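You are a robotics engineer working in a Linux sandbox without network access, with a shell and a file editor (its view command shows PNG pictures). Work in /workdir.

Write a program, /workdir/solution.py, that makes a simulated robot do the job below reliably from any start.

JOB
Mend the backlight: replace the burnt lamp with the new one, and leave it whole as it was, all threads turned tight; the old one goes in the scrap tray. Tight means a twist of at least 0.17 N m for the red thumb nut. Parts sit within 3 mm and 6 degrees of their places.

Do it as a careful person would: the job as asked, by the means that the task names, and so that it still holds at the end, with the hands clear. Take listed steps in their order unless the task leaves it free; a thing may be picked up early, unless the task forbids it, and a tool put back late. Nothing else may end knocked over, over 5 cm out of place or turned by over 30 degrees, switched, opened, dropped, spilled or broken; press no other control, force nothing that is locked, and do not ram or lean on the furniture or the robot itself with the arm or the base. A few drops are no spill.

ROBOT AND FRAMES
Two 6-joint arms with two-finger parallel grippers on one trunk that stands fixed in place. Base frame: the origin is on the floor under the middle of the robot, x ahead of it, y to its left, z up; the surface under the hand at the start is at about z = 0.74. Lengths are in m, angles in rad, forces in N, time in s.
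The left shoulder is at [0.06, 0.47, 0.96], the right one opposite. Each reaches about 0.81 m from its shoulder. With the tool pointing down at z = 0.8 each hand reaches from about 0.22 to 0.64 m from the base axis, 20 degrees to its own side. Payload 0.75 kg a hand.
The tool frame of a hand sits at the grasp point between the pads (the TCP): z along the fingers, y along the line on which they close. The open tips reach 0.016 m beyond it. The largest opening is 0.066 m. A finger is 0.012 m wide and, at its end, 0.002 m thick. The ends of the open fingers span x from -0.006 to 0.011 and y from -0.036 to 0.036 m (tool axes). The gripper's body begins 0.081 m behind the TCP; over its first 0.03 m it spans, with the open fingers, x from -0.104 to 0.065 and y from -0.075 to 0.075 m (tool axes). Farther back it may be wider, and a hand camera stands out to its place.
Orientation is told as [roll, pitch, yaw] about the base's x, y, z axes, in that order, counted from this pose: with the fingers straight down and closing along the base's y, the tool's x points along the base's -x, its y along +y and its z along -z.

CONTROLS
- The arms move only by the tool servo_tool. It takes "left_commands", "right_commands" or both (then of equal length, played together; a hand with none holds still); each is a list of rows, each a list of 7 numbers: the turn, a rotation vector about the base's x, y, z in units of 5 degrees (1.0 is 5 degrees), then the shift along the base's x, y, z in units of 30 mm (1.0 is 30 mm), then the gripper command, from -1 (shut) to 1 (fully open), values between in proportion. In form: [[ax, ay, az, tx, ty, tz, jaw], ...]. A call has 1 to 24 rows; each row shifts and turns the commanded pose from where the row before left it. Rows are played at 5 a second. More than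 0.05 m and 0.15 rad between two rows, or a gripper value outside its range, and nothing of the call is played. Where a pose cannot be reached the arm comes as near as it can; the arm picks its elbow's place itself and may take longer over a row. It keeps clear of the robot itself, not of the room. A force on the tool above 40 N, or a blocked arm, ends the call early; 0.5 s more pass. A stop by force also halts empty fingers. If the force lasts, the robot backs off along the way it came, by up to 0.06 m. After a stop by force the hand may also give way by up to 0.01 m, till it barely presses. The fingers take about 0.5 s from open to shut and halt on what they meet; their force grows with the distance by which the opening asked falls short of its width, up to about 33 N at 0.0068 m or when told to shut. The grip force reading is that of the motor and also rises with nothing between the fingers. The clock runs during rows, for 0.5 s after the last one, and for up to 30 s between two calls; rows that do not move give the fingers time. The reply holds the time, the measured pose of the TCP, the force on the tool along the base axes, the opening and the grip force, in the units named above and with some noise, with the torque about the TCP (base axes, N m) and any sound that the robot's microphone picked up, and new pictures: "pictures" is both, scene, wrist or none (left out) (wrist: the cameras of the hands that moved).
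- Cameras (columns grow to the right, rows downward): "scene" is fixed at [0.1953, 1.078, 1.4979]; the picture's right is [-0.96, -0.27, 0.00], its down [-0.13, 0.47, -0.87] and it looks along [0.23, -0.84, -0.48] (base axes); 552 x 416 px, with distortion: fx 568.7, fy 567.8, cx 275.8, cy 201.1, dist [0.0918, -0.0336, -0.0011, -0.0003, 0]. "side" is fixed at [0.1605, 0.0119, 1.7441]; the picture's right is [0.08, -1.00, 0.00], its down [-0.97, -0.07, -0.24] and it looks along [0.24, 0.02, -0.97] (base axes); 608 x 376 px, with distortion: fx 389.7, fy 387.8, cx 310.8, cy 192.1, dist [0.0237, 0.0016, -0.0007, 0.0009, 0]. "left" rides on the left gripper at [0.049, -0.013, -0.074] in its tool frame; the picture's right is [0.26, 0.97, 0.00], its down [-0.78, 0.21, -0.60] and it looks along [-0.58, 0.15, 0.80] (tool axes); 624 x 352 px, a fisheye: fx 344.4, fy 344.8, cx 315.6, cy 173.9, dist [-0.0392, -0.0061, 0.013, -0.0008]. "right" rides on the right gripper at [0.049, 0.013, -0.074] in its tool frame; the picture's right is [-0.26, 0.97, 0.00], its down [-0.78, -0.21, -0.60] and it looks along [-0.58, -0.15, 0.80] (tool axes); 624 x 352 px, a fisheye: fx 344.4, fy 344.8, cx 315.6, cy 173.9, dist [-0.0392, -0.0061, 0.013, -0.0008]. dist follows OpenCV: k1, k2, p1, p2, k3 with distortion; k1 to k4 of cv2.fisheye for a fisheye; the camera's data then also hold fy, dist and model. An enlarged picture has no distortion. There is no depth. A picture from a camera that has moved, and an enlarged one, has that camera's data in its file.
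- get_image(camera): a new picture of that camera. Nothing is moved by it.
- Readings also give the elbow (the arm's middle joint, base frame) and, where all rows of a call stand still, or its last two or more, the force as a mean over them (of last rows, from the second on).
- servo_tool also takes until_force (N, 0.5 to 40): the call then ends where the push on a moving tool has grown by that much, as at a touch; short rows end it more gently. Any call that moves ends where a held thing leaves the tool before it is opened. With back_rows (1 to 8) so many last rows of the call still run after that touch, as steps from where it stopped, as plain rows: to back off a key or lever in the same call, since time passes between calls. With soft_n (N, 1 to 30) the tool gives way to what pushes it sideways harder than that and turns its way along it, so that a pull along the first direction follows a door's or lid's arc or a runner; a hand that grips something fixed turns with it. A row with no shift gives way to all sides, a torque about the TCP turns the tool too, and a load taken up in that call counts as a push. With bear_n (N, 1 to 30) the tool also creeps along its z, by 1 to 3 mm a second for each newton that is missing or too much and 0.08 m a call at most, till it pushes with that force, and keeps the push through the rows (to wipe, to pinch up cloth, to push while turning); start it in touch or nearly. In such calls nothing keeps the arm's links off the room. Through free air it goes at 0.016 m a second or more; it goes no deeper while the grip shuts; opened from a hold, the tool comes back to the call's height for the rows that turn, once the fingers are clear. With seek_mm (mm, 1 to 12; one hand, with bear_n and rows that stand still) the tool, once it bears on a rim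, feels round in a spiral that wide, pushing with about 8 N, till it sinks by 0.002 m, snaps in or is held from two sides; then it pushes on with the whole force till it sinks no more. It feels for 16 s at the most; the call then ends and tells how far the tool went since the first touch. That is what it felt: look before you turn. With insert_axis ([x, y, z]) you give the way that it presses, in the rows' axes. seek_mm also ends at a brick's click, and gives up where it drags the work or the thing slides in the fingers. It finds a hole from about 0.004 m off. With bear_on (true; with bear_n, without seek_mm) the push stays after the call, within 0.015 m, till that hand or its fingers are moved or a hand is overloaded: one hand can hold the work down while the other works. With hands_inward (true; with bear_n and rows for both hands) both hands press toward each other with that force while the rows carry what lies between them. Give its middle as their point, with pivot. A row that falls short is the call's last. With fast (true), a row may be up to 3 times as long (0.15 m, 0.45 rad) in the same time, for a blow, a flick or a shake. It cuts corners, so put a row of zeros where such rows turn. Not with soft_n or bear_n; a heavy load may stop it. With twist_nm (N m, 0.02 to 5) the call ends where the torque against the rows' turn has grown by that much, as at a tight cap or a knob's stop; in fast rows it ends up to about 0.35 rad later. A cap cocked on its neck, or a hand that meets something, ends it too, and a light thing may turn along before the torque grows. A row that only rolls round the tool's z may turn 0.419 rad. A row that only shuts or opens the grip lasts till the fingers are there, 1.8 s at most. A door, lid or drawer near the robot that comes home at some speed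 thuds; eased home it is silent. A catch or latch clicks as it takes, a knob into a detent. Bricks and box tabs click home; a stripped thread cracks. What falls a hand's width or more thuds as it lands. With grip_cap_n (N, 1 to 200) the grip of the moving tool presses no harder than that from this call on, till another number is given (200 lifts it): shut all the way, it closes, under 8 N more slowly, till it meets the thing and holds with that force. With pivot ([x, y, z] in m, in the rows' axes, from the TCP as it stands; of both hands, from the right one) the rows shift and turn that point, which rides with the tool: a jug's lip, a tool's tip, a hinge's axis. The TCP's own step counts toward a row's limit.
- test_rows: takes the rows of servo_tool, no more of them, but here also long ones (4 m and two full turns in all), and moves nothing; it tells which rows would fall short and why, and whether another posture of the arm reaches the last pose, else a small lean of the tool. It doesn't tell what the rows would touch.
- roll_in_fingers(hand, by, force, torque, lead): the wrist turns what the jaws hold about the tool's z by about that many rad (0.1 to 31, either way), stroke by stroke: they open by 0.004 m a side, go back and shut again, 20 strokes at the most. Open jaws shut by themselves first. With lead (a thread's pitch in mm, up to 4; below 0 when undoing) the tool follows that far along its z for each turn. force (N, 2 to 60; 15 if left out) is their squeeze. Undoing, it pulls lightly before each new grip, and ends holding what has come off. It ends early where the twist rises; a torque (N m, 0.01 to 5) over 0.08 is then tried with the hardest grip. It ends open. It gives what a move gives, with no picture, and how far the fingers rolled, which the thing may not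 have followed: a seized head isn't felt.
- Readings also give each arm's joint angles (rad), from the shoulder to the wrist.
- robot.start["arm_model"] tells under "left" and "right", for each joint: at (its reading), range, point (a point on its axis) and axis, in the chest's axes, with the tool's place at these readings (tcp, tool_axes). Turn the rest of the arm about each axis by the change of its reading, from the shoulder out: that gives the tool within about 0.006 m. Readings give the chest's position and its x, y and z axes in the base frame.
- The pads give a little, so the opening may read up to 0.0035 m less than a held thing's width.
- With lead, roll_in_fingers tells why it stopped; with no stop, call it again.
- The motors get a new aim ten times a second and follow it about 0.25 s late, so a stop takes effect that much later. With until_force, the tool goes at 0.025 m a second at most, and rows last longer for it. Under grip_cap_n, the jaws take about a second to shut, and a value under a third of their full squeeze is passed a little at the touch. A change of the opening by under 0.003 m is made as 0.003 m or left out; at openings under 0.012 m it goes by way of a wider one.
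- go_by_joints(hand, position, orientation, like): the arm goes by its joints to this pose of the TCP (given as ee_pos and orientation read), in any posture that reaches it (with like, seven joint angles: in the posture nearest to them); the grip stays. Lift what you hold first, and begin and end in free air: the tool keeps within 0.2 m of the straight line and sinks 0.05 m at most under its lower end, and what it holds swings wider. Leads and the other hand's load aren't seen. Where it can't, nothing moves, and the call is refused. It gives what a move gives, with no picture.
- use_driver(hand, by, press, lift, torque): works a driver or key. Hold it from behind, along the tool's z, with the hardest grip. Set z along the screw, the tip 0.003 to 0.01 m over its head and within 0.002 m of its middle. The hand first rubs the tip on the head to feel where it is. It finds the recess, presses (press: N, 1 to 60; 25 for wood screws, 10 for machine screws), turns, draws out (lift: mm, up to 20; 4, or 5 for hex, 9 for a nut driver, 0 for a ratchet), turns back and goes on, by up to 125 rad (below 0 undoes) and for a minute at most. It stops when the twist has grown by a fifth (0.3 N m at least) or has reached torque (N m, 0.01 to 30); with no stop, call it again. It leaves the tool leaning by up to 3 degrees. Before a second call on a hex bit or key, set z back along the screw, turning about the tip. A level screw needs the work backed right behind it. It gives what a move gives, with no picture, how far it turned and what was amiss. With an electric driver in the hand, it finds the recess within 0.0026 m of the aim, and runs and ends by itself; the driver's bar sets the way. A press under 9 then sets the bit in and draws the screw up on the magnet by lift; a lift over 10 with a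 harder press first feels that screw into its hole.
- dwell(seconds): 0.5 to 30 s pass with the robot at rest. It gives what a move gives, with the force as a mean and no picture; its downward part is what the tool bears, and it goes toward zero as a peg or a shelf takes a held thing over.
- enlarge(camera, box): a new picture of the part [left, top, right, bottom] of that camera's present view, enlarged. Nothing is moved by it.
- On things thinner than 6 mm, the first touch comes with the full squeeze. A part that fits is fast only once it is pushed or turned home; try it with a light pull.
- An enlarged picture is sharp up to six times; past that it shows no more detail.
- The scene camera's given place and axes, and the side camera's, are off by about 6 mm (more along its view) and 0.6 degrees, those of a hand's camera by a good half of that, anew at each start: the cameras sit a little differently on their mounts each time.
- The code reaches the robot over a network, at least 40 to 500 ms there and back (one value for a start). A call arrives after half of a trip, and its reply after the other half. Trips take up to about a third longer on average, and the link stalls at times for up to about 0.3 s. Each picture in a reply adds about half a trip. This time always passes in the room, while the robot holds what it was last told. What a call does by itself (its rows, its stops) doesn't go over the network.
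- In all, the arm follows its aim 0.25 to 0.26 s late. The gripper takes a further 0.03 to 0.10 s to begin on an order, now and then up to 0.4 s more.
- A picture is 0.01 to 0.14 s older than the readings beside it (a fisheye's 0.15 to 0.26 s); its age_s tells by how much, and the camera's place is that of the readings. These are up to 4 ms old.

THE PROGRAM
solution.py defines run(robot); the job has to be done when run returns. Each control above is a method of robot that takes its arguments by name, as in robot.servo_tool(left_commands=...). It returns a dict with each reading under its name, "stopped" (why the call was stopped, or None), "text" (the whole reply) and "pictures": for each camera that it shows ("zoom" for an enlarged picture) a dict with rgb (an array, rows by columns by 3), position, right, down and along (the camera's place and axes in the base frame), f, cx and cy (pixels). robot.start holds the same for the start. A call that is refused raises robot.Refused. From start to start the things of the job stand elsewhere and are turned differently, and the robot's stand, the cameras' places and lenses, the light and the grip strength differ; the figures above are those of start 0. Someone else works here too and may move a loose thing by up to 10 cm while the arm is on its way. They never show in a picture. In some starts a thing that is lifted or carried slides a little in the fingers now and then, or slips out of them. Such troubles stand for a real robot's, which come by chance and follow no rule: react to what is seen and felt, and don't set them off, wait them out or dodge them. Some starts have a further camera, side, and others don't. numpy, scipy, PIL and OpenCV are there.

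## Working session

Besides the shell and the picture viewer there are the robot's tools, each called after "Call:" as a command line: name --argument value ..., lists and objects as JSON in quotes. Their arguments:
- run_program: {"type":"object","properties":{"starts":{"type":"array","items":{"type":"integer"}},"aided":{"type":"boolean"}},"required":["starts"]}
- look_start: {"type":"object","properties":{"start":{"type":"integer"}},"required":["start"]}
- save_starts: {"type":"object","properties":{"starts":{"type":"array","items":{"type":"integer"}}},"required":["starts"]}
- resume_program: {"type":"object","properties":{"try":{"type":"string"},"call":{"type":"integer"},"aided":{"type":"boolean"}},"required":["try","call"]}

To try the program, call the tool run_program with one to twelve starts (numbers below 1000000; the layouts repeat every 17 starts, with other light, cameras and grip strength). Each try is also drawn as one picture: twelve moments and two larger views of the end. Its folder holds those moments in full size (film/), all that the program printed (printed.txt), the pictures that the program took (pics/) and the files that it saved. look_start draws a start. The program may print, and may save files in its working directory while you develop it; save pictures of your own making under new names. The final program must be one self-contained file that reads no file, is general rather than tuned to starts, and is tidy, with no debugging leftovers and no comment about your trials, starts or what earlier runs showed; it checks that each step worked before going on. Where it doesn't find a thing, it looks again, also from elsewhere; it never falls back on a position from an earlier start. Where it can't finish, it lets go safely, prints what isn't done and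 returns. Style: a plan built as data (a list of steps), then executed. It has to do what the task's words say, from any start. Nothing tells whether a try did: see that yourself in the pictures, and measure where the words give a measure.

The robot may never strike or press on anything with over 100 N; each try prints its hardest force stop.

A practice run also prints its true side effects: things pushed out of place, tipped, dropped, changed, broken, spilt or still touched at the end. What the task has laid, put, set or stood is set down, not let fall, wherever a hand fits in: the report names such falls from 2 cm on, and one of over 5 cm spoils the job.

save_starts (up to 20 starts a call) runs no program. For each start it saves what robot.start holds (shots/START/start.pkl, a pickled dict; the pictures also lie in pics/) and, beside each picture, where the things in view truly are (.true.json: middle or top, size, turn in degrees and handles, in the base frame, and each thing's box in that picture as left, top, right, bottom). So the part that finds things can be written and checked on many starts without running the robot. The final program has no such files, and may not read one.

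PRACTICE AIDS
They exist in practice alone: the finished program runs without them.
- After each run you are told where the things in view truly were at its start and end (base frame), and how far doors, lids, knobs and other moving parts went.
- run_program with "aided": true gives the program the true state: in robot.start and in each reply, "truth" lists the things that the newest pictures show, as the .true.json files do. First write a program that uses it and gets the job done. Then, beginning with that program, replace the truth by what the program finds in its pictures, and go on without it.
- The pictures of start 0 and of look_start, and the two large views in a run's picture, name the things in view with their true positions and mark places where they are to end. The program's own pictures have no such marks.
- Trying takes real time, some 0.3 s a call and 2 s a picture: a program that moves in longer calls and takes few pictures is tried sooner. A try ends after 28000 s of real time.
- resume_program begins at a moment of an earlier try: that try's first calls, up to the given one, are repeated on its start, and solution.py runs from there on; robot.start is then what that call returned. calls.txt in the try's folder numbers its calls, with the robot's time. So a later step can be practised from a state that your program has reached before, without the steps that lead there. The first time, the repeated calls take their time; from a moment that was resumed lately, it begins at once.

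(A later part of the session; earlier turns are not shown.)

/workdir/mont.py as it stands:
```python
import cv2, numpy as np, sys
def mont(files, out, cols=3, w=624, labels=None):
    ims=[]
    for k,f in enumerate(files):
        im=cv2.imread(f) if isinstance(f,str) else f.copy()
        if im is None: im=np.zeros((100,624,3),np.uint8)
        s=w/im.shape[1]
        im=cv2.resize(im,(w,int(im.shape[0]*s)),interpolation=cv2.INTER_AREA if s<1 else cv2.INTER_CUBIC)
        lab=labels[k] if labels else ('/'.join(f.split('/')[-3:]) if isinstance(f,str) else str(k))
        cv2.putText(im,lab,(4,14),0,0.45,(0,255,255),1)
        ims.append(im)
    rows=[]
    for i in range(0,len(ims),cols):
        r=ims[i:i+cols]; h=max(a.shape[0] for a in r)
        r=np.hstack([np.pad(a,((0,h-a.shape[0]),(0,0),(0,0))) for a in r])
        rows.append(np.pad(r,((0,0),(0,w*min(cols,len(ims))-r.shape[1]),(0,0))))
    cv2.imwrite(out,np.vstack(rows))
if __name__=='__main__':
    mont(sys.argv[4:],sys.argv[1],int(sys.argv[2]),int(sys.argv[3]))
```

```bash
cd /workdir && cat dev/p3_arm.py
```

```text
# ---------------------------------------------------------------- arms

JOINTS = [0, 1, 3, 4, 5, 6]
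MOUNT = {"left": twist([0.04858, -0.01287, -0.07398, -0.5438, -0.4185, 1.2640]),
         "right": twist([0.04858, 0.01287, -0.07398, -0.4482, -0.5824, 1.7590])}
PLAY = np.array([0.003, 0.014, 0.004, 0.0015, 0.002, 0.006])  # rad that a command runs ahead of its joint
SAG = np.array([0.0, -0.02, -0.008, 0.0, 0.0, 0.0])  # rad between command and joint under the arm's weight
TIP = 0.016  # fingertips beyond the TCP
PAD = 0.003  # middle of the fingertips along the tool's x
OPEN = 0.066
FINGER_LINES = 1e-3 * np.array([[[0.0, -0.2, 15.8], [6.5, -0.1, 16.0], [0, -1, 1]],
                                [[-2.9, 0.3, 10.8], [-13.3, 3.2, -17.8], [-1, -1, 0]],
                                [[9.4, 3.4, 12.2], [13.0, 11.2, -5.6], [1, 1, 1]]])
FINGER_HULL = 1e-3 * np.array([[-1.5, -0.3, 16], [9, -0.3, 16], [9, 2, 16], [-1.5, 2, 16], [-22, 5, -42],
                               [24, 5, -42], [20, 27, -40], [-20, 27, -40], [14, 30, -18], [14, 42, -30]])
BOX_WIDE, BOX_NEAR, BOX_TIPS = [70, 0, 554, 352], [130, 20, 490, 230], [205, 30, 425, 200]


class Arm:
    """One arm: its kinematics, what its camera has taught about their errors, and its moves."""

    def __init__(self, robot, side):
        self.robot, self.side = robot, side
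        model, chest = robot.start["arm_model"][side], np.array(robot.start["chest position"])
        self.home = np.array(model["at"])[JOINTS]
        self.limits = np.array(model["range"])[JOINTS]
        self.points = np.array(model["point"])[JOINTS] + chest
        self.axes = np.array(model["axis"])[JOINTS]
        self.axes /= np.linalg.norm(self.axes, axis=1, keepdims=True)
        axes = Rotation.from_matrix(np.array(model["tool_axes"]).T).as_matrix()
        self.home_tool = pose(np.array(model["tcp"]) + chest, axes)
        # errors: six joint offsets, the shoulder's place, the camera's seat, two wrist joints' give
        self.errors = np.zeros(17)
        self.doubt = np.diag(np.square([0.05] + [0.025] * 5 + [0.025, 0.025, 0.015] + [0.0035] * 3 + [0.006] * 3 + [0.05] * 2))
        self.q = self.home
        self._read(robot.start)
        self.sag, self.command = SAG, self.q
        self.opening, self.knows_seat = OPEN, False

    # -- kinematics

    def _chain(self, q):
        T, points, axes = np.eye(4), [], []
        for point, axis, angle in zip(self.points, self.axes, q - self.home):
            points.append(apply(T, point))
            axes.append(T[:3, :3] @ axis)
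            R = rotmat(axis * angle)
            T = T @ pose(point - R @ point, R)
        T = T @ self.home_tool
        return T, np.vstack([np.cross(axes, T[:3, 3] - points).T, np.transpose(axes)])

    def _true(self, q, errors):
        J = self._chain(q)[1]
        q = q + errors[:6] + np.r_[0, 0, 0, errors[15:] * J[2, 3:5], 0]
        T, J = self._chain(q)
        return pose(errors[6:9]) @ T, J

    def _seat(self, errors):
        return MOUNT[self.side] @ twist(errors[9:15])

    def solve(self, goal, q=None, true=True):
        """Joint readings that put the tool at the goal, or None."""
        q = np.array(self.q if q is None else q)
        for _ in range(40):
            T, J = self._true(q, self.errors) if true else self._chain(q)
            miss = gap(T, goal)
            if np.abs(miss).max() < 2e-6:
                return q
            step = np.linalg.solve(J.T @ J + 1e-6 * np.eye(6), J.T @ miss)
            q += step * min(1.0, 0.4 / np.abs(step).max())
            q[2] = max(q[2], 0.22)
        return None

    @property
    def tool(self):
        return self._true(self.q, self.errors)[0]

    @property
    def seat(self):
        return self._seat(self.errors)

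    # -- readings and pictures

    def _read(self, reply):
        side = self.side
        self.reply = reply
        self.width = reply[side + "_gripper_width"]
        self.force = np.array(reply[side + "_ft_force"])
        q = np.array(reply[side + "_joint angles"])[JOINTS]
        R = Rotation.from_euler("xyz", reply[side + "_orientation"]).as_matrix() @ DOWN[:3, :3]
        self._refine(q, pose(reply[side + "_ee_pos"], R), 6e-4)

    def _refine(self, q, tool, turn_noise):
        """Blends the coarse joint readings with the finer reading of the tool's pose."""
        T, J = self._chain(q)
        w = 1 / np.square([1e-4] * 3 + [turn_noise] * 3)
        self.q = q + np.linalg.solve(J.T @ (J * w[:, None]) + np.eye(6) / 1e-3 ** 2, J.T @ (w * gap(T, tool)))

    def look(self, box=BOX_NEAR):
        view = View(self.robot.enlarge(camera=self.side, box=box)["pictures"]["zoom"])
        self._refine(self.q, view.camera @ inv(MOUNT[self.side]), 1e-4)
        view.camera = self.tool @ self.seat
        view.slopes = self._slopes(lambda errors: self._true(self.q, errors)[0] @ self._seat(errors))
        J = adjoint(inv(view.camera) @ pose(self.tool[:3, 3])) @ self._chain(self.q)[1]
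        view.doubt = view.slopes @ self.doubt @ view.slopes.T + J @ J.T * 8e-4 ** 2 + spread(2e-4, 2e-4, 1e-3, 1e-3)
        for side in (-1, 1):
            view.mask_out(apply(inv(self.seat), (FINGER_HULL + [0, self.width / 2, 0]) * [1, side, 1]))
        return view

    def _slopes(self, camera):
        back = inv(camera(self.errors))
        return np.transpose([untwist(back @ camera(self.errors + step)) / 1e-5 for step in 1e-5 * np.eye(17)])

    def _learn(self, slopes, fit):
        gain = self.doubt @ slopes.T @ np.linalg.inv(fit.doubt)
        self.errors = self.errors + gain @ untwist(fit.guess @ inv(fit.seen))
        self.doubt = self.doubt - gain @ (fit.doubt - fit.left) @ gain.T

    def learn_from(self, view, outline, place):
        """Fits a thing of known place, and learns the arm's errors from it."""
        fit = Fit(view, outline, inv(view.camera) @ place, view.doubt)
        if fit.good(0.55, 40):
            self._learn(view.slopes, fit)
        return fit

    def learn_seat(self):
        """Finds how the camera sits on its mount from the outline of the open fingers."""
        def fingers(eye):
            lines = FINGER_LINES + np.outer([1, 1, 0], [0, self.width / 2, 0])
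            return [line_edge("dark", *line * [1, side, 1], 0.001) for side in (-1, 1) for line in lines]
        view = self.look()
        view.free = np.ones_like(view.free)
        slopes = self._slopes(self._seat)
        fit = Fit(view, fingers, inv(self.seat), slopes @ self.doubt @ slopes.T + spread(1e-4, 1e-4, 2e-4, 2e-4))
        self.knows_seat = fit.good(0.85)
        if self.knows_seat:
            self._learn(slopes, fit)

    def loosen(self):
        """Allows for a new landmark, whose place is known only roughly."""
        self.doubt = self.doubt + np.diag(np.square([0.006] + [0.002] * 5 + [0.003] * 3 + [0] * 8))

    def in_hand(self, view, outline, hold, doubt, rough=0.0):
        """Fits a held thing; `hold` is its pose in the tool's frame."""
        guess = inv(self.seat) @ hold
        fit = Fit(view, outline, guess, adjoint(guess) @ doubt @ adjoint(guess).T, rough)
        fit.hold = self.seat @ fit.seen
        return fit

    def reach(self, point):
        return norm(point[:2] - self.points[1][:2] - self.errors[6:8])

    def heading(self, point):
        towards = point - self.points[1]
        return np.arctan2(towards[1], towards[0])

    def overlook(self, point, distance, yaw, pitch=0.0):
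        """A pose that shows the point in the clear part of the picture; the hand leans out if it must."""
        camera, heading = self.seat[:3, 3], self.heading(point)
        ray = np.array([-0.32, -6 * camera[1], 0.945])
        for lean in np.arange(0, 0.9, 0.07):
            R = level((0, 0, 0), heading) @ turn(y=-lean) @ turn(z=yaw - heading) @ turn(y=pitch) @ DOWN
            goal = pose(point - R[:3, :3] @ (camera + distance * ray), R)
            if self.posture(goal, 0.7) is not None:
                return goal
        return None

    # -- moves

    def _load(self, q):
        """How hard the arm's weight bears on each joint, against a middling posture."""
        return np.array([1, (self.reach(self._chain(q)[0][:3, 3]) / 0.49) ** 2, 1, 1, 1, 1])

    def _hold(self, q):
        """The command that would hold the joints there if they had no friction."""
        return q + self.sag * self._load(q)

    def wake(self, goal):
        """Goes by the joints to a pose as read; from then on the command is known exactly."""
        self.command = self.solve(goal, true=False)
        angles = Rotation.from_matrix((goal @ DOWN)[:3, :3]).as_euler("xyz")
        self._read(self.robot.go_by_joints(hand=self.side, position=goal[:3, 3].tolist(), orientation=angles.tolist(),
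                                           like=np.insert(self.command, 2, 0).tolist()))

    def play(self, rows, **options):
        rows = [[float(v) for v in row] + [self.opening / OPEN * 2 - 1] for row in rows]
        for first in range(0, len(rows), 24):
            self._read(self.robot.servo_tool(**{self.side + "_commands": rows[first:first + 24]}, **options))
            if self.reply["stopped"]:
                self.command = self.q
                break
        return self.reply["stopped"]

    def rest(self, rows=1, **options):
        return self.play(np.zeros((rows, 6)), **options)

    def jaws(self, opening, **options):
        self.opening = min(opening, OPEN)
        self.rest(3, **options)

    def drive(self, commands, **options):
        """Takes the command through these joint angles, one set a row."""
        rows = []
        for command in commands:
            step = gap(self._chain(self.command)[0], self._chain(command)[0])
            longest = 0.145 if (command - self.command)[:5].any() else 0.41
            parts = int(max(norm(step[:3]) / 0.048, norm(step[3:]) / longest)) + 1
            rows += [np.r_[step[3:] / np.radians(5), step[:3] / 0.03] / parts] * parts
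            self.command = command
        return self.play(rows, **options)

    def follow(self, path, free=True, **options):
        """Drives through joint readings, taking up each joint's play as it sets off."""
        lead = np.clip((self.command - self._hold(self.q)) / (PLAY * self._load(self.q)), -1, 1)
        last, run, commands = self.q, np.zeros(6), []
        for q in path:
            way = np.sign(q - last) * (np.abs(q - last) > 3e-4)
            run = np.where(way * run < 0, 0, run) + q - last
            lead, last = np.where(way != 0, way, lead), q
            commands.append(self._hold(q) + lead * PLAY * self._load(q))
        stopped = self.drive(commands, **options)
        if free and not stopped:
            self.sag = self.sag - 0.1 * np.clip(self.q - last, -0.01, 0.01) * (np.abs(run) > 0.015)
        return stopped

    def glide(self, goal, speed=0.15, **options):
        """Takes the TCP to the goal in a straight line, easing in and out."""
        start, end = self.tool, self.posture(goal)
        if end is None:
            raise Failed("the %s hand cannot reach %s" % (self.side, goal[:3, 3].round(3)))
        length = norm(goal[:3, 3] - start[:3, 3])
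        n = int(max(length / (0.2 * speed), np.abs(end - self.q).max() / min(0.13, 2 * speed)) * 1.2) + 1
        path = []
        for t in np.arange(1, n + 1) / n:
            t -= np.sin(2 * np.pi * t) / (8 * np.pi)
            q = self.q + t * (end - self.q)
            straight = self.solve(pose(start[:3, 3] + t * (goal - start)[:3, 3], self._true(q, self.errors)[0]), q)
            path.append(q if straight is None else straight)
        return self.follow(path, **options)

    def posture(self, goal, bend=0.42):
        """Joint readings for the goal with the elbow up and bent at least so far, or None."""
        heading = self.heading(goal[:3, 3])
        roll = wrap(yaw_of(goal @ DOWN) - heading)
        q = self.solve(goal, [heading * self.axes[0, 2], 0.6, 1.1, 0.0, 1.45, roll])
        if q is None or q[2] < bend or (q < self.limits[:, 0] + 0.04).any() or (q > self.limits[:, 1] - 0.04).any():
            return None
        return q

    def trim(self, goal):
        """One small correction that leaves the sticky shoulder where it is."""
        weights, moving = np.array([1, 1, 0.5, 0.05, 0.05, 0.06]), [0, 2, 3, 4, 5]
        J, step = self._chain(self.q)[1], np.zeros(6)
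        step[moving] = np.linalg.lstsq(J[:, moving] * weights[:, None], gap(self.tool, goal) * weights, rcond=None)[0]
        lead = 0.5 * np.clip(self.command - self._hold(self.q), -PLAY, PLAY) * [1, 0, 1, 1, 1, 1]
        lead = np.where(np.abs(step) > 0.25 * PLAY, PLAY * np.sign(step), lead)
        return self.drive([self._hold(self.q + step) + lead])

    def settle(self, goal, within, height=0.002, tries=10):
        """Corrects until the readings put the tool at the goal; the demand eases with each try."""
        for done in range(tries):
            miss = gap(self.tool, goal)
            if norm(miss[:2]) < within * (1 + done / tries) and abs(miss[2]) < height and norm(miss[3:]) < 0.016:
                return True
            shoulder = np.linalg.solve(self._chain(self.q)[1], miss)[1]
            if (self.glide(goal, 0.05) if abs(shoulder) > 0.014 else self.trim(goal)):
                break
        return False

    def go(self, goal, within=0.003, speed=0.15):
        if self.glide(goal, speed):
            raise Failed("the %s hand was stopped on its way" % self.side)
        self.settle(goal, within, max(within, 0.002))

    def rise(self, height, speed=0.08):
        """Goes straight up to that height, if it is below it."""
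        if self.tool[2, 3] < height - 0.002:
            self.glide(shift(z=height - self.tool[2, 3]) @ self.tool, speed)

    def press(self, goal, beyond):
        """Goes down gently and aims beyond the goal; tells how far above the goal it came to rest."""
        self.glide(shift(z=-beyond) @ goal, 0.02, free=False)
        return self.tool[2, 3] - goal[2, 3]

    def relax(self):
        """Puts the command in the middle of the play, so that the arm neither creeps nor pushes."""
        self.drive([self._hold(self.q)])

    def roll(self, to, **options):
        """Rolls the last joint to that reading."""
        angles = np.linspace(self.command[5], to, int(abs(to - self.command[5]) / 0.4) + 2)[1:]
        return self.drive([np.r_[self.command[:5], angle] for angle in angles], **options)

    def nudge(self, step, **options):
        """Shifts and turns the command a little, without regard to the play."""
        return self.drive([self.command + np.linalg.solve(self._chain(self.command)[1], step)], **options)
```

```bash
cd /workdir && cat dev/p4_shapes.py && cat dev/dbg.py && cat dev/lib.py && cat dev/a16.py
```

```text
# ---------------------------------------------------------------- the parts (x along a part, z up from its foot)

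BASE, BASE_TOP = (0.095, 0.045), 0.016
STUD, STUD_TOP, PIN = 0.068, 0.075, 0.036
PLATE, WINDOW, PILE = (0.080, 0.028), (0.050, 0.022), 0.048  # the pile: reflector, diffuser, pane and frame
PILE_TOP = BASE_TOP + PILE
LAMP, LAMP_TOP = (0.043, 0.017), 0.010
NUT, NUT_TOP = (0.012, 0.012), 0.014
TRAY, TRAY_TOP, TRAY_FLOOR = (0.075, 0.055), 0.025, 0.004
RAILS, RAIL_TOP = (0.140, 0.045), 0.008


def block(half, low, high, x=0.0):
    return (x - half[0], -half[1], low), (x + half[0], half[1], high)


def frame_edges(top, eye, others=()):
    """Outline of the wooden frame whose top face lies at that height."""
    (a, b), (c, d), low, high = PLATE, np.add(WINDOW, 0.001), top - 0.012, top - 0.001
    bars = [((-a, -b, low), (a, -d, high)), ((-a, d, low), (a, b, high)),
            ((-a, -b, low), (-c, b, high)), ((c, -b, low), (a, b, high))]
    edges = box_edges("warm", PLATE, low - 0.0005, top, eye, 0.00075)
    edges += box_edges("warm", np.subtract(WINDOW, 0.00007), low - 0.001, top, eye, 0.0017, hole=True)
    return unhidden(edges, eye, bars + list(others))


def base_edges(eye, others=()):
    return unhidden(box_edges("slate", np.subtract(BASE, 0.0002), 0, BASE_TOP, eye, 0.0012, walls=False), eye, others)


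def whole_outline(eye):
    nuts = [block((0.013, 0.013), PILE_TOP, PILE_TOP + 0.02, x) for x in (-STUD, STUD)]
    return frame_edges(PILE_TOP, eye, nuts) + base_edges(eye, nuts + [block(PLATE, BASE_TOP, PILE_TOP)])


def pile_outline(eye):
    return frame_edges(PILE, eye)


def bare_outline(eye):
    pins = [round_edge("warm", (x, 0), 0.0016, BASE_TOP - 0.001, BASE_TOP + 0.0063, eye, 0.0008, n=16) for x in (-PIN, PIN)]
    return base_edges(eye) + pins


def lamp_edges(eye, burnt):
    half = np.subtract(LAMP, 0.0002)
    edges = box_edges("warm", half, 0, LAMP_TOP, eye) if burnt else box_edges("light", half, LAMP_TOP, LAMP_TOP, eye)
    edges += [round_edge("light", (x, 0), 0.0025, LAMP_TOP, LAMP_TOP, eye, hole=True, n=16) for x in (-PIN, PIN)]
    if norm(eye) < 0.22:
        for diode in [(0.012 * i, 0.009 * j) for i in range(-2, 3) for j in (-1, 0, 1) if abs(i) == 2 or not burnt]:
            edges += box_edges("dark" if burnt else "warm", (0.0025, 0.0025), 0.0107, 0.0111, eye, centre=diode)
    return edges


def new_outline(eye):
    return lamp_edges(eye, False)


def burnt_outline(eye):
    return lamp_edges(eye, True)


def nut_outline(eye):
    return [round_edge("red", (0, 0), 0.01183, 0.0045, 0.01325, eye, n=60)]


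def tray_outline(eye):
    return box_edges("warm", TRAY, 0, TRAY_TOP, eye, 0.001, walls=False, step=0.004)


def rails_outline(eye):
    return [edge for y in (-RAILS[1], RAILS[1])
            for edge in box_edges("warm", (RAILS[0], 0.004), 0, RAIL_TOP, eye, centre=(0, y), step=0.005)]


# Where a part may be, from the logarithms of red, green and blue on a map seen from above.

MAP_STEP = 0.0015
MAP = np.dstack(np.meshgrid(np.arange(0.17, 0.68, MAP_STEP), np.arange(-0.62, 0.62, MAP_STEP)))


def disc(size):
    return cv2.getStructuringElement(cv2.MORPH_ELLIPSE, (int(size / MAP_STEP) | 1,) * 2)


def is_brown(r, g, b):
    return (r - g > 0.15) & (r - g < 0.75) & (g - b > 0.1) & (g - b < r - g + 0.4)


def is_red(r, g, b):
    return (r - g > 0.6) & (g - b < 0.6 * (r - g))


def is_yellow(r, g, b):
    return (r - g < 0.35) & (g - b > r - g + 0.3) & (r - g > -0.12)


def is_bright(r, g, b):
    return (cv2.morphologyEx(r, cv2.MORPH_TOPHAT, disc(0.06)) > 0.18) & (r - g < 0.25)


def is_strip(r, g, b):
    return (cv2.morphologyEx(r - b, cv2.MORPH_TOPHAT, disc(0.025)) > 0.18) & (r - g < 0.3)


class Thing:
    """A part of the kit: how it looks, how it is gripped and where it was last seen."""

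    def __init__(self, name, outline, half, top, colour, grip=0.0, patch=None, offsets=(0,), rough=0.0):
        self.name, self.outline, self.half, self.top, self.colour = name, outline, half, top, colour
        self.grip = grip  # fingertips over its foot
        self.patch, self.offsets, self.rough = patch or half, offsets, rough  # its coloured patch
        self.place = None

    def level(self, x=0.0, z=0.0):
        """An upright frame at a point of the thing."""
        return level(apply(self.place, (x, 0, z)), yaw_of(self.place))

    def fit(self, view, place, doubt=0.003, height=0.002):
        yaw = 0.0 if self.half == NUT else min(10 * doubt, 0.08)
        return view.fit(self.outline, level(place[:3, 3], yaw_of(place)), spread(doubt, height, 0.004, yaw), self.rough)

    def guesses(self, view, floor):
        """Places of the patches that have the thing's colour and size."""
        uv = view.project(apply(inv(view.camera), np.dstack([MAP, np.full(MAP.shape[:2], floor + self.top)])))
        mask = (self.colour(*cv2.split(sample(view.logs, uv))) & view.sees(uv)).astype(np.uint8)
        mask = cv2.morphologyEx(mask, cv2.MORPH_CLOSE, disc(0.007))
        found = []
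        for contour in cv2.findContours(mask, cv2.RETR_EXTERNAL, cv2.CHAIN_APPROX_SIMPLE)[0]:
            middle, size, angle = cv2.minAreaRect(contour)
            yaw = np.radians(angle) + (size[0] < size[1]) * np.pi / 2
            misfit = np.abs(np.log((np.sort(size)[::-1] * MAP_STEP / 2 + 0.004) / np.add(self.patch, 0.004))).max()
            place = level(np.r_[MAP[0, 0] + np.multiply(middle, MAP_STEP), floor], yaw)
            found += [(misfit, place @ shift(y=y)) for y in self.offsets if misfit < 0.35]
        return [place for _, place in sorted(found, key=lambda entry: entry[0])[:6]]

    def search(self, view, floor, others=()):
        """The best fit anywhere in the picture, apart from the other things; or None."""
        places = [place for place in self.guesses(view, floor) if not any(other.covers(place) for other in others)]
        fits = [self.fit(view, self.fit(view, place, 0.005).place, 0.002) for place in places]
        fits = [fit for fit in fits if fit.good(0.75) and abs(fit.place[2, 3] - floor) < 0.01 + 3 * np.sqrt(view.doubt[2, 2])]
        return max(fits, key=lambda fit: fit.share, default=None)

    def covers(self, place):
        return self.place is not None and (np.abs((inv(self.place) @ place)[:2, 3]) < self.half).all()

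    def take_place(self, place):
        """Takes over a fitted place, turned end for end if that keeps its former heading."""
        flip = self.place is not None and abs(wrap(yaw_of(place) - yaw_of(self.place))) > np.pi / 2
        self.place = place @ turn(z=np.pi * flip)

import pickle
np.set_printoptions(precision=4, suppress=True, linewidth=200)
LOG=[]
def mm(v): return (np.asarray(v)*1000).round(1).tolist()
def dg(v): return np.degrees(v).round(2).tolist()
def draw(fit,name):
    im=fit.view.rgb[...,::-1].astype(np.uint8).copy(); im[fit.view.free==0,0]=90
    if hasattr(fit,'hits') and len(fit.hits)==len(fit.uv):
        for u,g in zip(fit.uv,fit.hits): cv2.circle(im,tuple(int(round(x)) for x in u),1,(0,255,0) if g else (0,0,255),-1)
    cv2.imwrite(name+'.png',im)
def keep(view,name,**k):
    cv2.imwrite(name+'.png',view.rgb[...,::-1].astype(np.uint8)); LOG.append(dict(name=name,f=view.f,c=view.centre,camera=view.camera,doubt=view.doubt,**k))
def dump(): pickle.dump(LOG,open('log.pkl','wb'))
def brief(r):
    return ' | '.join(l for l in r['text'].split('\n') if not any(l.startswith(k) for k in ('chest','left_elbow','right_elbow')) and 'joints allow' not in l and 'joint angles' not in l and not l.startswith(OTHER[0]))
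OTHER=['right_']
def state(arms): return repr({a.side:(a.errors.tolist(),a.doubt.tolist(),a.opening) for a in arms})
def at(p,yaw=0,roll=0,pitch=0): return pose(p)@turn(z=np.radians(yaw))@turn(y=np.radians(pitch))@turn(x=np.radians(roll))@DOWN
class Spy:
    def __init__(s,robot,n=0): s.r=robot; s.start=robot.start; s.Refused=robot.Refused; s.calls=[]; s.n=n
    def __getattr__(s,n):
        def f(**k):
            r=getattr(s.r,n)(**k); s.n+=1; s.calls.append((n,k,{a:b for a,b in r.items() if a!='pictures'})); return r
        return f
    def dump(s): pickle.dump(({a:b for a,b in s.start.items() if a!='pictures'},s.calls),open('calls.pkl','wb'))
    def truth(s):
        return {t['name']+str(i):t['centre']+[t['yaw'],t['tilt']] for i,t in enumerate(s.calls[-1][2].get('truth',[])) if 'centre' in t and 'tilt' in t}
def save(robot,tag,arms,**more):
    A={a.side:{k:(v if k!='reply' else {x:y for x,y in v.items() if x!='pictures'}) for k,v in a.__dict__.items() if k!='robot'} for a in arms}
    pickle.dump(dict(n=robot.n,arms=A,**more),open('state_%s.pkl'%tag,'wb')); print('saved',tag,'at call',robot.n)
def restore(robot):
    import base64
    S=pickle.loads(base64.b64decode(STATE)); robot=Spy(robot,S['n']); arms=[]
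    for side in ('left','right'):
        a=Arm.__new__(Arm); a.__dict__.update(S['arms'][side]); a.robot=robot; arms.append(a)
    return robot,arms[0],arms[1],S
import pickle,numpy as np
exec(''.join(open('/workdir/dev/'+f).read() for f in ('p1_geom.py','p2_vis.py','p3_arm.py','p4_shapes.py','dbg.py')))
class Fake:
    def __init__(s,start): s.start=start
def rd(r,side): return pose(r[side+'_ee_pos'],Rotation.from_euler('xyz',r[side+'_orientation']).as_matrix()@DOWN[:3,:3])
def views(run):
    out={}
    for l in pickle.load(open(run+'/log.pkl','rb')):
        v=View(dict(rgb=cv2.imread(run+'/'+l['name']+'.png')[...,::-1],f=l['f'],cx=l['c'][0],cy=l['c'][1],position=l['camera'][:3,3],right=l['camera'][:3,0],down=l['camera'][:3,1],along=l['camera'][:3,2]))
        v.doubt=l['doubt']; v.meta=l
        if 'free' in l: v.free=l['free']
        out[l['name']]=v
    return out
def rect(v,place,half,z,res,grid=None):
    x=np.arange(-half[0],half[0],res); y=np.arange(half[1],-half[1],-res); X,Y=np.meshgrid(x,y)
    uv=v.project(apply(inv(v.camera)@place,np.dstack([X,Y,0*X+z]))); im=sample(v.rgb,uv)[...,::-1].astype(np.uint8).copy()
    if grid:
        for g in np.arange(-int(half[0]/grid),int(half[0]/grid)+1)*grid: u=int(round((g+half[0])/res)); cv2.line(im,(u,0),(u,12),(0,0,255)); cv2.putText(im,'%d'%round(g*1000),(u-6,22),0,0.3,(0,0,255))
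        for g in np.arange(-int(half[1]/grid),int(half[1]/grid)+1)*grid: u=int(round((half[1]-g)/res)); cv2.line(im,(0,u),(12,u),(0,0,255)); cv2.putText(im,'%d'%round(g*1000),(14,u+3),0,0.3,(0,0,255))
    return im
exec(open('dev/cal.py').read())
import time
things=[Thing('back',whole_outline,BASE,PILE_TOP,is_brown,patch=PLATE),Thing('rails',rails_outline,RAILS,RAIL_TOP,is_strip,patch=(0.14,0.005),offsets=(-0.045,0.045)),Thing('tray',tray_outline,TRAY,0.018,is_yellow),Thing('new',new_outline,LAMP,LAMP_TOP,is_bright)]
Bs={0:(.475,.14),4:(.425,.14),9:(.475,.09),12:(.475,.04),14:(.475,.04),27:(.425,.04)}
for s,b in Bs.items():
    V=views('runs/027_start%d'%s); B=level(list(b)+[0.748],-np.pi/2)
    for side in ('left','right'):
        v=V['wide_'+side]; t0=time.time(); o=[]
        for t in things:
            f=t.search(v,0.748); o.append('%s[%d] '%(t.name,len(t.guesses(v,0.748)))+('-' if f is None else '%s %.0f %.2f'%(np.round(f.place[:3,3]*1000).astype(int),np.degrees(yaw_of(f.place)),f.share)))
        print(s,side[0],' | '.join(o),'%.1fs'%(time.time()-t0))
```

```bash
cd /workdir && cat dev/e15.py dev/e16.py dev/e17.py dev/e18.py dev/cal.py; ls runs/027_start0 runs/027_start0/pics | head -40
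```

```text
def run(robot):
    robot=Spy(robot)
    try: main(robot)
    finally: dump(); robot.dump()
def main(robot):
    L=Arm(robot,'left'); R=Arm(robot,'right')
    B=level([0.475,0.14,0.748],-np.pi/2)
    R.wake(at([0.30,-0.3,0.98])); c=B[:3,3]; L.wake(at(c+[-0.04,0,0.2]))
    k=0
    for p,o in (([-0.04,0,0.2],(0,0,0)),([0,0.04,0.15],(-90,0,0)),([0,0.0,0.15],(60,10,0)),([-0.02,0.04,0.15],(-45,0,10))):
        G=at(c+p,*o); L.glide(G); L.rest()
        if k<1: f=L.learn_seat()
        v=L.look(); f=L.learn_from(v,whole_outline,B); k+=1; print('cal',round(f.share,2),f.count)
    def st(tag): print('  ',tag,robot.n,'tool',mm(L.tool[:3,3]),'w',L.width,'F',L.force,L.reply['stopped'])
    def tr(*names): print('   truth',[(k[:8],x) for k,x in robot.truth().items() if any(n in k for n in names)])
    def sight(B,d=0.002):
        v=L.look(); f=v.fit(whole_outline,B,spread(d,0,0,10*d)); return v,(level(f.place[:3,3],yaw_of(f.place)) if f.good() else B),f
    # draw it nearer
    L.go(at(c+[0,0,0.10],-90)); v,B,f=sight(B); c=B[:3,3]
    L.go(at(c+[0,0,0.085],-90),0.001); L.glide(at(c+[0,0,0.040],-90),0.05); L.settle(at(c+[0,0,0.040],-90),0.001); L.relax(); st('down'); keep(L.look(BOX_WIDE),'around'); L.jaws(0); st('shut')
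    L.glide(shift(-0.04,0.04)@L.tool,0.04,free=False); st('slid'); L.relax(); L.jaws(OPEN); L.glide(shift(z=0.06)@L.tool,0.05); st('up')
    v,B,f=sight(shift(-0.04,0.04)@B,0.004); print(mm(B[:3,3]),dg(yaw_of(B)),f.share); tr('base')
    for x in (-STUD,STUD):
        n=apply(B,[x,0,0.064])
        L.jaws(0.036); save(robot,'n%d'%(x>0),[L,R],B=B)
        G=at(n+[0,0,0.05],-30); L.glide(G); L.roll(-2.8); L.rest(); yaw=np.degrees(yaw_of(L.tool@DOWN))
        L.go(at(n+[0,0,0.04],yaw),0.0015,0.05); v,B,f=sight(B); n=apply(B,[x,0,0.064]); L.go(at(n+[0,0,0.019],yaw),0.001,0.05); L.relax(); h=0
        for i in range(9):
            v,B,f=sight(B)
            g=v.fit(nut_outline,B@shift(x,0,0.064+h),spread(0.0003,0.002,0,0),rough=0.0003)
            if g.good(): h=(inv(B)@g.place)[2,3]-0.064
            n=apply(B,[x,0,0.064]); G=at(n+[0,0,0.019+h],yaw); print(i,robot.n,mm(B[:3,3]),dg(yaw_of(B)),round(f.share,2),'h',mm(h),round(g.share,2),'miss',mm(gap(L.tool,G)[:3]))
            if i==8: break
            L.settle(G,0.001)
            L.jaws(0.0); L.roll(2.8); L.jaws(0.036); L.roll(-2.8)
        G=at(n+[0,0,0.0064],yaw)@shift(-PAD,0,-0.0175); L.settle(G,0.0008); L.relax(); L.jaws(0); st('shut')
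        L.glide(shift(z=0.02)@L.tool,0.03); st('up')
        p=apply(B,[x,-0.085,0]); L.glide(at([p[0],p[1],L.tool[2,3]],yaw)); L.go(at(p+[0,0,0.025],yaw)); L.glide(at(p+[0,0,0.0165],yaw),0.02,free=False); st('down')
        L.jaws(0.036); L.glide(at(p+[0,0,0.035],yaw),0.05); keep(L.look(),'parked%d'%(x>0)); tr('nut','base'); L.glide(at(p+[0,0,0.11],yaw))
    L.jaws(OPEN); c=B[:3,3]
    L.go(at(c+[0,0,0.12],-90)); save(robot,'nuts_off',[L,R],B=B)
    keep(L.look(),'over'); keep(L.look(BOX_WIDE),'overw')
    L.go(at([0.475,0.375,0.90],0)); keep(L.look(BOX_WIDE),'rails')
def run(robot):
    robot,L,R,S=restore(robot)
    try: main(robot,L,R,S)
    finally: dump(); robot.dump()
def main(robot,L,R,S):
    B=S['B']
    def st(tag): print('  ',tag,robot.n,'tool',mm(L.tool[:3,3]),dg(rotvec(L.tool@DOWN)),'w',L.width,'F',L.force,L.reply['stopped'])
    def tr(*names): print('   truth',[(k[:8],x) for k,x in robot.truth().items() if any(n in k for n in names)])
    def sight(B,d=0.002):
        v=L.look(); f=v.fit(whole_outline,B,spread(d,0,0,10*d)); return v,(level(f.place[:3,3],yaw_of(f.place)) if f.good() else B),f
    v,B,f=sight(B); keep(v,'over',B=B); print(mm(B[:3,3]),dg(yaw_of(B)))
    G=lambda z: B@shift(z=z)@DOWN
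    L.go(G(0.085),0.001); v,B,f=sight(B); keep(v,'over2',B=B); print(mm(B[:3,3]),dg(yaw_of(B)))
    L.glide(G(0.037),0.05); L.settle(G(0.037),0.0006); L.relax(); st('down'); keep(L.look(BOX_WIDE),'around',B=B); L.jaws(0); st('shut'); keep(L.look(BOX_WIDE),'shut',B=B)
    T=L.tool
    for z in (0.01,0.025,0.04,0.055,0.07):
        L.glide(shift(z=z)@T,0.025); st('up'); L.look(BOX_WIDE); tr('base','white','blue','opal','wooden','burnt')
    keep(L.look(BOX_WIDE),'held'); save(robot,'stack_up',[L,R],B=B,T=T)
    r=robot.enlarge(camera='scene',box=[190,100,330,260]); cv2.imwrite('scene_up.png',r['pictures']['zoom']['rgb'][...,::-1])
    p=np.array([0.545,0.375,0.748+0.008+0.021])
    L.glide(at([0.53,0.30,L.tool[2,3]],-90),0.08); L.go(at(p+[0,0,0.02],-90),0.003,0.06); keep(L.look(BOX_WIDE),'overrails'); L.glide(at(p,-90),0.02,free=False); st('set'); L.jaws(OPEN); L.glide(at(p+[0,0,0.09],-90),0.05)
    keep(L.look(BOX_WIDE),'onrails');  tr('base','white','blue','opal','wooden','burnt')
    L.go(G(0.10)); save(robot,'stack_off',[L,R],B=B,p=p)
    keep(L.look(),'bare',B=B); tr('base','burnt'); print([t for t in robot.calls[-1][2]['truth'] if 'burnt' in t['name']])
    L.go(B@shift(z=0.07)@turn(z=np.pi/2)@DOWN); keep(L.look(),'bare2',B=B)
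def run(robot):
    robot,L,R,S=restore(robot)
    try: main(robot,L,R,S)
    finally: dump(); robot.dump()
def main(robot,L,R,S):
    B=S['B']
    def st(tag): print('  ',tag,robot.n,'tool',mm(L.tool[:3,3]),dg(rotvec(L.tool@DOWN)),'w',L.width,'F',L.force,L.reply['stopped'])
    def tr(*names): print('   truth',[(k[:8],x) for k,x in robot.truth().items() if any(n in k for n in names)])
    G=lambda z,x=0,yaw=0: B@shift(x=x,z=z)@turn(z=np.radians(yaw))@DOWN
    L.jaws(0.048); L.go(G(0.07)); keep(L.look(BOX_WIDE),'l1',B=B); L.go(G(0.05),0.001); keep(L.look(BOX_WIDE),'l2',B=B)
    L.glide(G(0.035),0.05); L.settle(G(0.035),0.0008); L.relax(); st('down'); keep(L.look(BOX_WIDE),'l3',B=B); L.jaws(0); st('shut'); keep(L.look(BOX_WIDE),'l4',B=B)
    T=L.tool
    for z in (0.008,0.016,0.03):
        L.glide(shift(z=z)@T,0.025); st('up'); keep(L.look(BOX_WIDE),'up%d'%(z*1000),B=B); tr('base','burnt')
    save(robot,'lamp_up',[L,R],B=B,T=T)
    L.glide(shift(z=0.03)@T@shift(y=0.03)@shift(z=0.01),0.05); keep(L.look(BOX_WIDE),'aside',B=B)
    L.glide(shift(z=0.075)@T); L.go(at([0.34,0.02,0.86],-90)); L.go(at([0.34,0.02,0.775],-90)); L.glide(at([0.34,0.02,0.765],-90),0.02,free=False); st('set'); L.jaws(OPEN); L.glide(at([0.34,0.02,0.83],-90)); keep(L.look(),'burnt_on_board'); tr('burnt'); L.glide(at([0.34,0.02,0.87],-90))
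    L.go(G(0.12)); save(robot,'bare',[L,R],B=B)
    for i,(z,x,yaw) in enumerate(((0.11,0,0),(0.07,0,0),(0.045,0,0),(0.09,0,90),(0.09,0.03,45))):
        L.go(G(z,x,yaw)); keep(L.look(BOX_WIDE),'b%d'%i,B=B)
        if i==2:
            keep(L.look([270,5,370,70]),'pin',B=B); keep(L.look([290,110,390,190]),'pin2',B=B); L.glide(G(0.09))
def run(robot):
    robot=Spy(robot)
    try: main(robot)
    finally: dump(); robot.dump()
def main(robot):
    L=Arm(robot,'left'); R=Arm(robot,'right')
    T={t['name']:t for t in robot.start['truth'] if 'centre' in t}
    L.wake(at([0.27,0.20,1.15],0,0,-8)); R.wake(at([0.27,-0.20,1.15],0,0,-8))
    for A in (L,R):
        A.rest(); A.learn_seat(); v=A.look(BOX_WIDE); keep(v,'wide_'+A.side,free=v.free,truth=robot.calls[-1][2].get('truth'))
    t=T['new lamp']; c=np.array(t['centre']); A=R if c[1]<0.01 else L
    for i,z in enumerate((0.14,0.075)):
        G=min((at(c+[0,0,z],t['yaw']+k) for k in (0,180)),key=lambda G:9 if A.posture(G) is None else abs(A.posture(G)[5]))
        A.go(G); v=A.look(); keep(v,'lamp%d'%i,free=v.free,lamp=t)
import sys,json,glob; sys.path.insert(0,'dev'); from lib import *
from scipy.optimize import least_squares
def pic(f):
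    d=json.load(open(f[:-4]+'.json')); d['rgb']=cv2.imread(f)[...,::-1]; v=View(d); v.name=f; return v
def fingers(v,side,w):
    for s in (-1,1): v.mask_out(apply(inv(MOUNT[side]),(FINGER_HULL+[0,w/2,0])*[1,s,1]),14)
    return v
def calib(items,p0,sig,rounds=3):
    """items: (view, outline(p)->fn, place, rough)"""
    p=dict(p0); keys=[k for k in p if sig.get(k,1)>0]; seen=[None]*len(items)
    for it in range(rounds):
        data=[]
        for i,(v,mk,place,rough) in enumerate(items):
            if seen[i] is None: f=v.fit(mk(p),place,spread(0.002,0.002,0.03,0.03),rough)
            else: f=Fit(v,mk(p),seen[i],adjoint(seen[i])@spread(3e-4,3e-4,0.003,0.003)@adjoint(seen[i]).T,rough); f=Fit(v,mk(p),f.seen,adjoint(seen[i])@spread(5e-4,5e-4,0.005,0.005)@adjoint(seen[i]).T,rough)
            seen[i]=f.seen; t,w=f._find_edges(3+rough*v.f/f.seen[2,3]); eye=inv(f.seen)[:3,3]; J=f._slopes(); r=((t-f.uv)*f.normal).sum(1); D=[]
            for k in keys:
                q=dict(p); q[k]+=0.02
                P1=np.vstack([e[1] for e in mk(q)(eye)]); 
                idx=np.argmin(((f.P[:,None]-P1[None])**2).sum(2),1); d=((v.project(apply(f.seen,P1[idx]))-f.uv)*f.normal).sum(1)/0.02
                D.append(np.where(np.linalg.norm(P1[idx]-f.P,axis=1)<1e-4,d,0))
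            data.append((J,np.array(D).T,r,w,f))
        n=len(keys); x=np.zeros(n+6*len(items))
        for _ in range(6):
            H=np.zeros((len(x),)*2); g=np.zeros(len(x))
            for i,(J,D,r,w,f) in enumerate(data):
                A=np.zeros((len(r),len(x))); A[:,:n]=D; A[:,n+6*i:n+6*i+6]=J; e=r-A@x; W=w/(1+(e/1.2)**2)**2; H+=A.T@(A*W[:,None]); g+=A.T@(W*r)
                H[n+6*i:n+6*i+6,n+6*i:n+6*i+6]+=np.eye(6)*100
            for j,k in enumerate(keys): s=sig.get(k,1); H[j,j]+=1/s**2; g[j]+=(p0[k]-p[k])/s**2
            x=np.linalg.solve(H,g)
        for j,k in enumerate(keys): p[k]+=x[j]
        for i in range(len(items)): seen[i]=twist(x[n+6*i:n+6*i+6])@seen[i]
        C=np.sqrt(np.diag(np.linalg.inv(H)))
        print(' '.join('%s=%.2f(%.2f)'%(k,p[k],C[j]) for j,k in enumerate(keys)),'| share',[round(float(d[4].share),2) for d in data])
    return p,[d[4] for d in data]
runs/027_start0:
calls.pkl
calls.txt
film
film.png
lamp0.png
lamp1.png
log.pkl
pics
printed.txt
solution.py
wide_left.png
wide_right.png

runs/027_start0/pics:
000_left.json
000_left.png
000_right.json
000_right.png
000_scene.json
000_scene.png
000_side.json
000_side.png
004_zoom.json
004_zoom.png
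005_zoom.json
005_zoom.png
007_zoom.json
007_zoom.png
009_zoom.json
009_zoom.png
011_zoom.json
011_zoom.png
014_zoom.json
014_zoom.png
```

```bash
cd /workdir && python3 mont.py /tmp/m.png 3 620 runs/027_start0/wide_left.png runs/027_start0/wide_right.png runs/027_start4/wide_left.png runs/027_start4/wide_right.png runs/027_start12/wide_left.png runs/027_start12/wide_right.png && python3 dev/a16.py
```

```text
0 l back[0] - | rails[4] [439 360 722] 1 0.98 | tray[0] - | new[2] - 1.5s
0 r back[1] [480 128 740] 85 1.00 | rails[0] - | tray[1] [ 489 -117  744] 84 0.94 | new[2] - 1.4s
4 l back[1] [440 151 744] 89 0.96 | rails[2] [421 382 750] 180 1.00 | tray[1] - | new[2] - 1.6s
4 r back[0] - | rails[0] - | tray[1] [ 487 -110  747] 84 1.00 | new[4] - 1.3s
9 l back[0] - | rails[4] [452 313 742] 1 0.99 | tray[1] [ 381 -156  742] 111 0.83 | new[1] - 1.7s
9 r back[1] [465  98 736] 93 1.00 | rails[0] - | tray[1] [ 381 -159  730] 113 0.99 | new[2] - 1.3s
12 l back[1] [461  27 742] 88 0.99 | rails[4] [443 260 742] 178 0.99 | tray[1] - | new[2] - 1.7s
12 r back[1] [478  50 757] 89 0.99 | rails[0] - | tray[1] [ 497 -161  747] 49 1.00 | new[3] - 1.3s
14 l back[1] [476  21 753] 90 0.99 | rails[4] [451 253 746] -180 1.00 | tray[1] - | new[1] [474   2 703] 93 0.77 1.5s
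14 r back[1] [504  55 738] 92 0.96 | rails[0] - | tray[1] [ 530 -177  750] 153 1.00 | new[2] - 1.2s
27 l back[1] [432  49 744] 92 1.00 | rails[4] [396 280 746] 2 1.00 | tray[1] - | new[1] - 1.7s
27 r back[1] [443  37 742] 92 0.99 | rails[0] - | tray[1] [ 500 -201  741] 92 1.00 | new[2] - 1.3s
```

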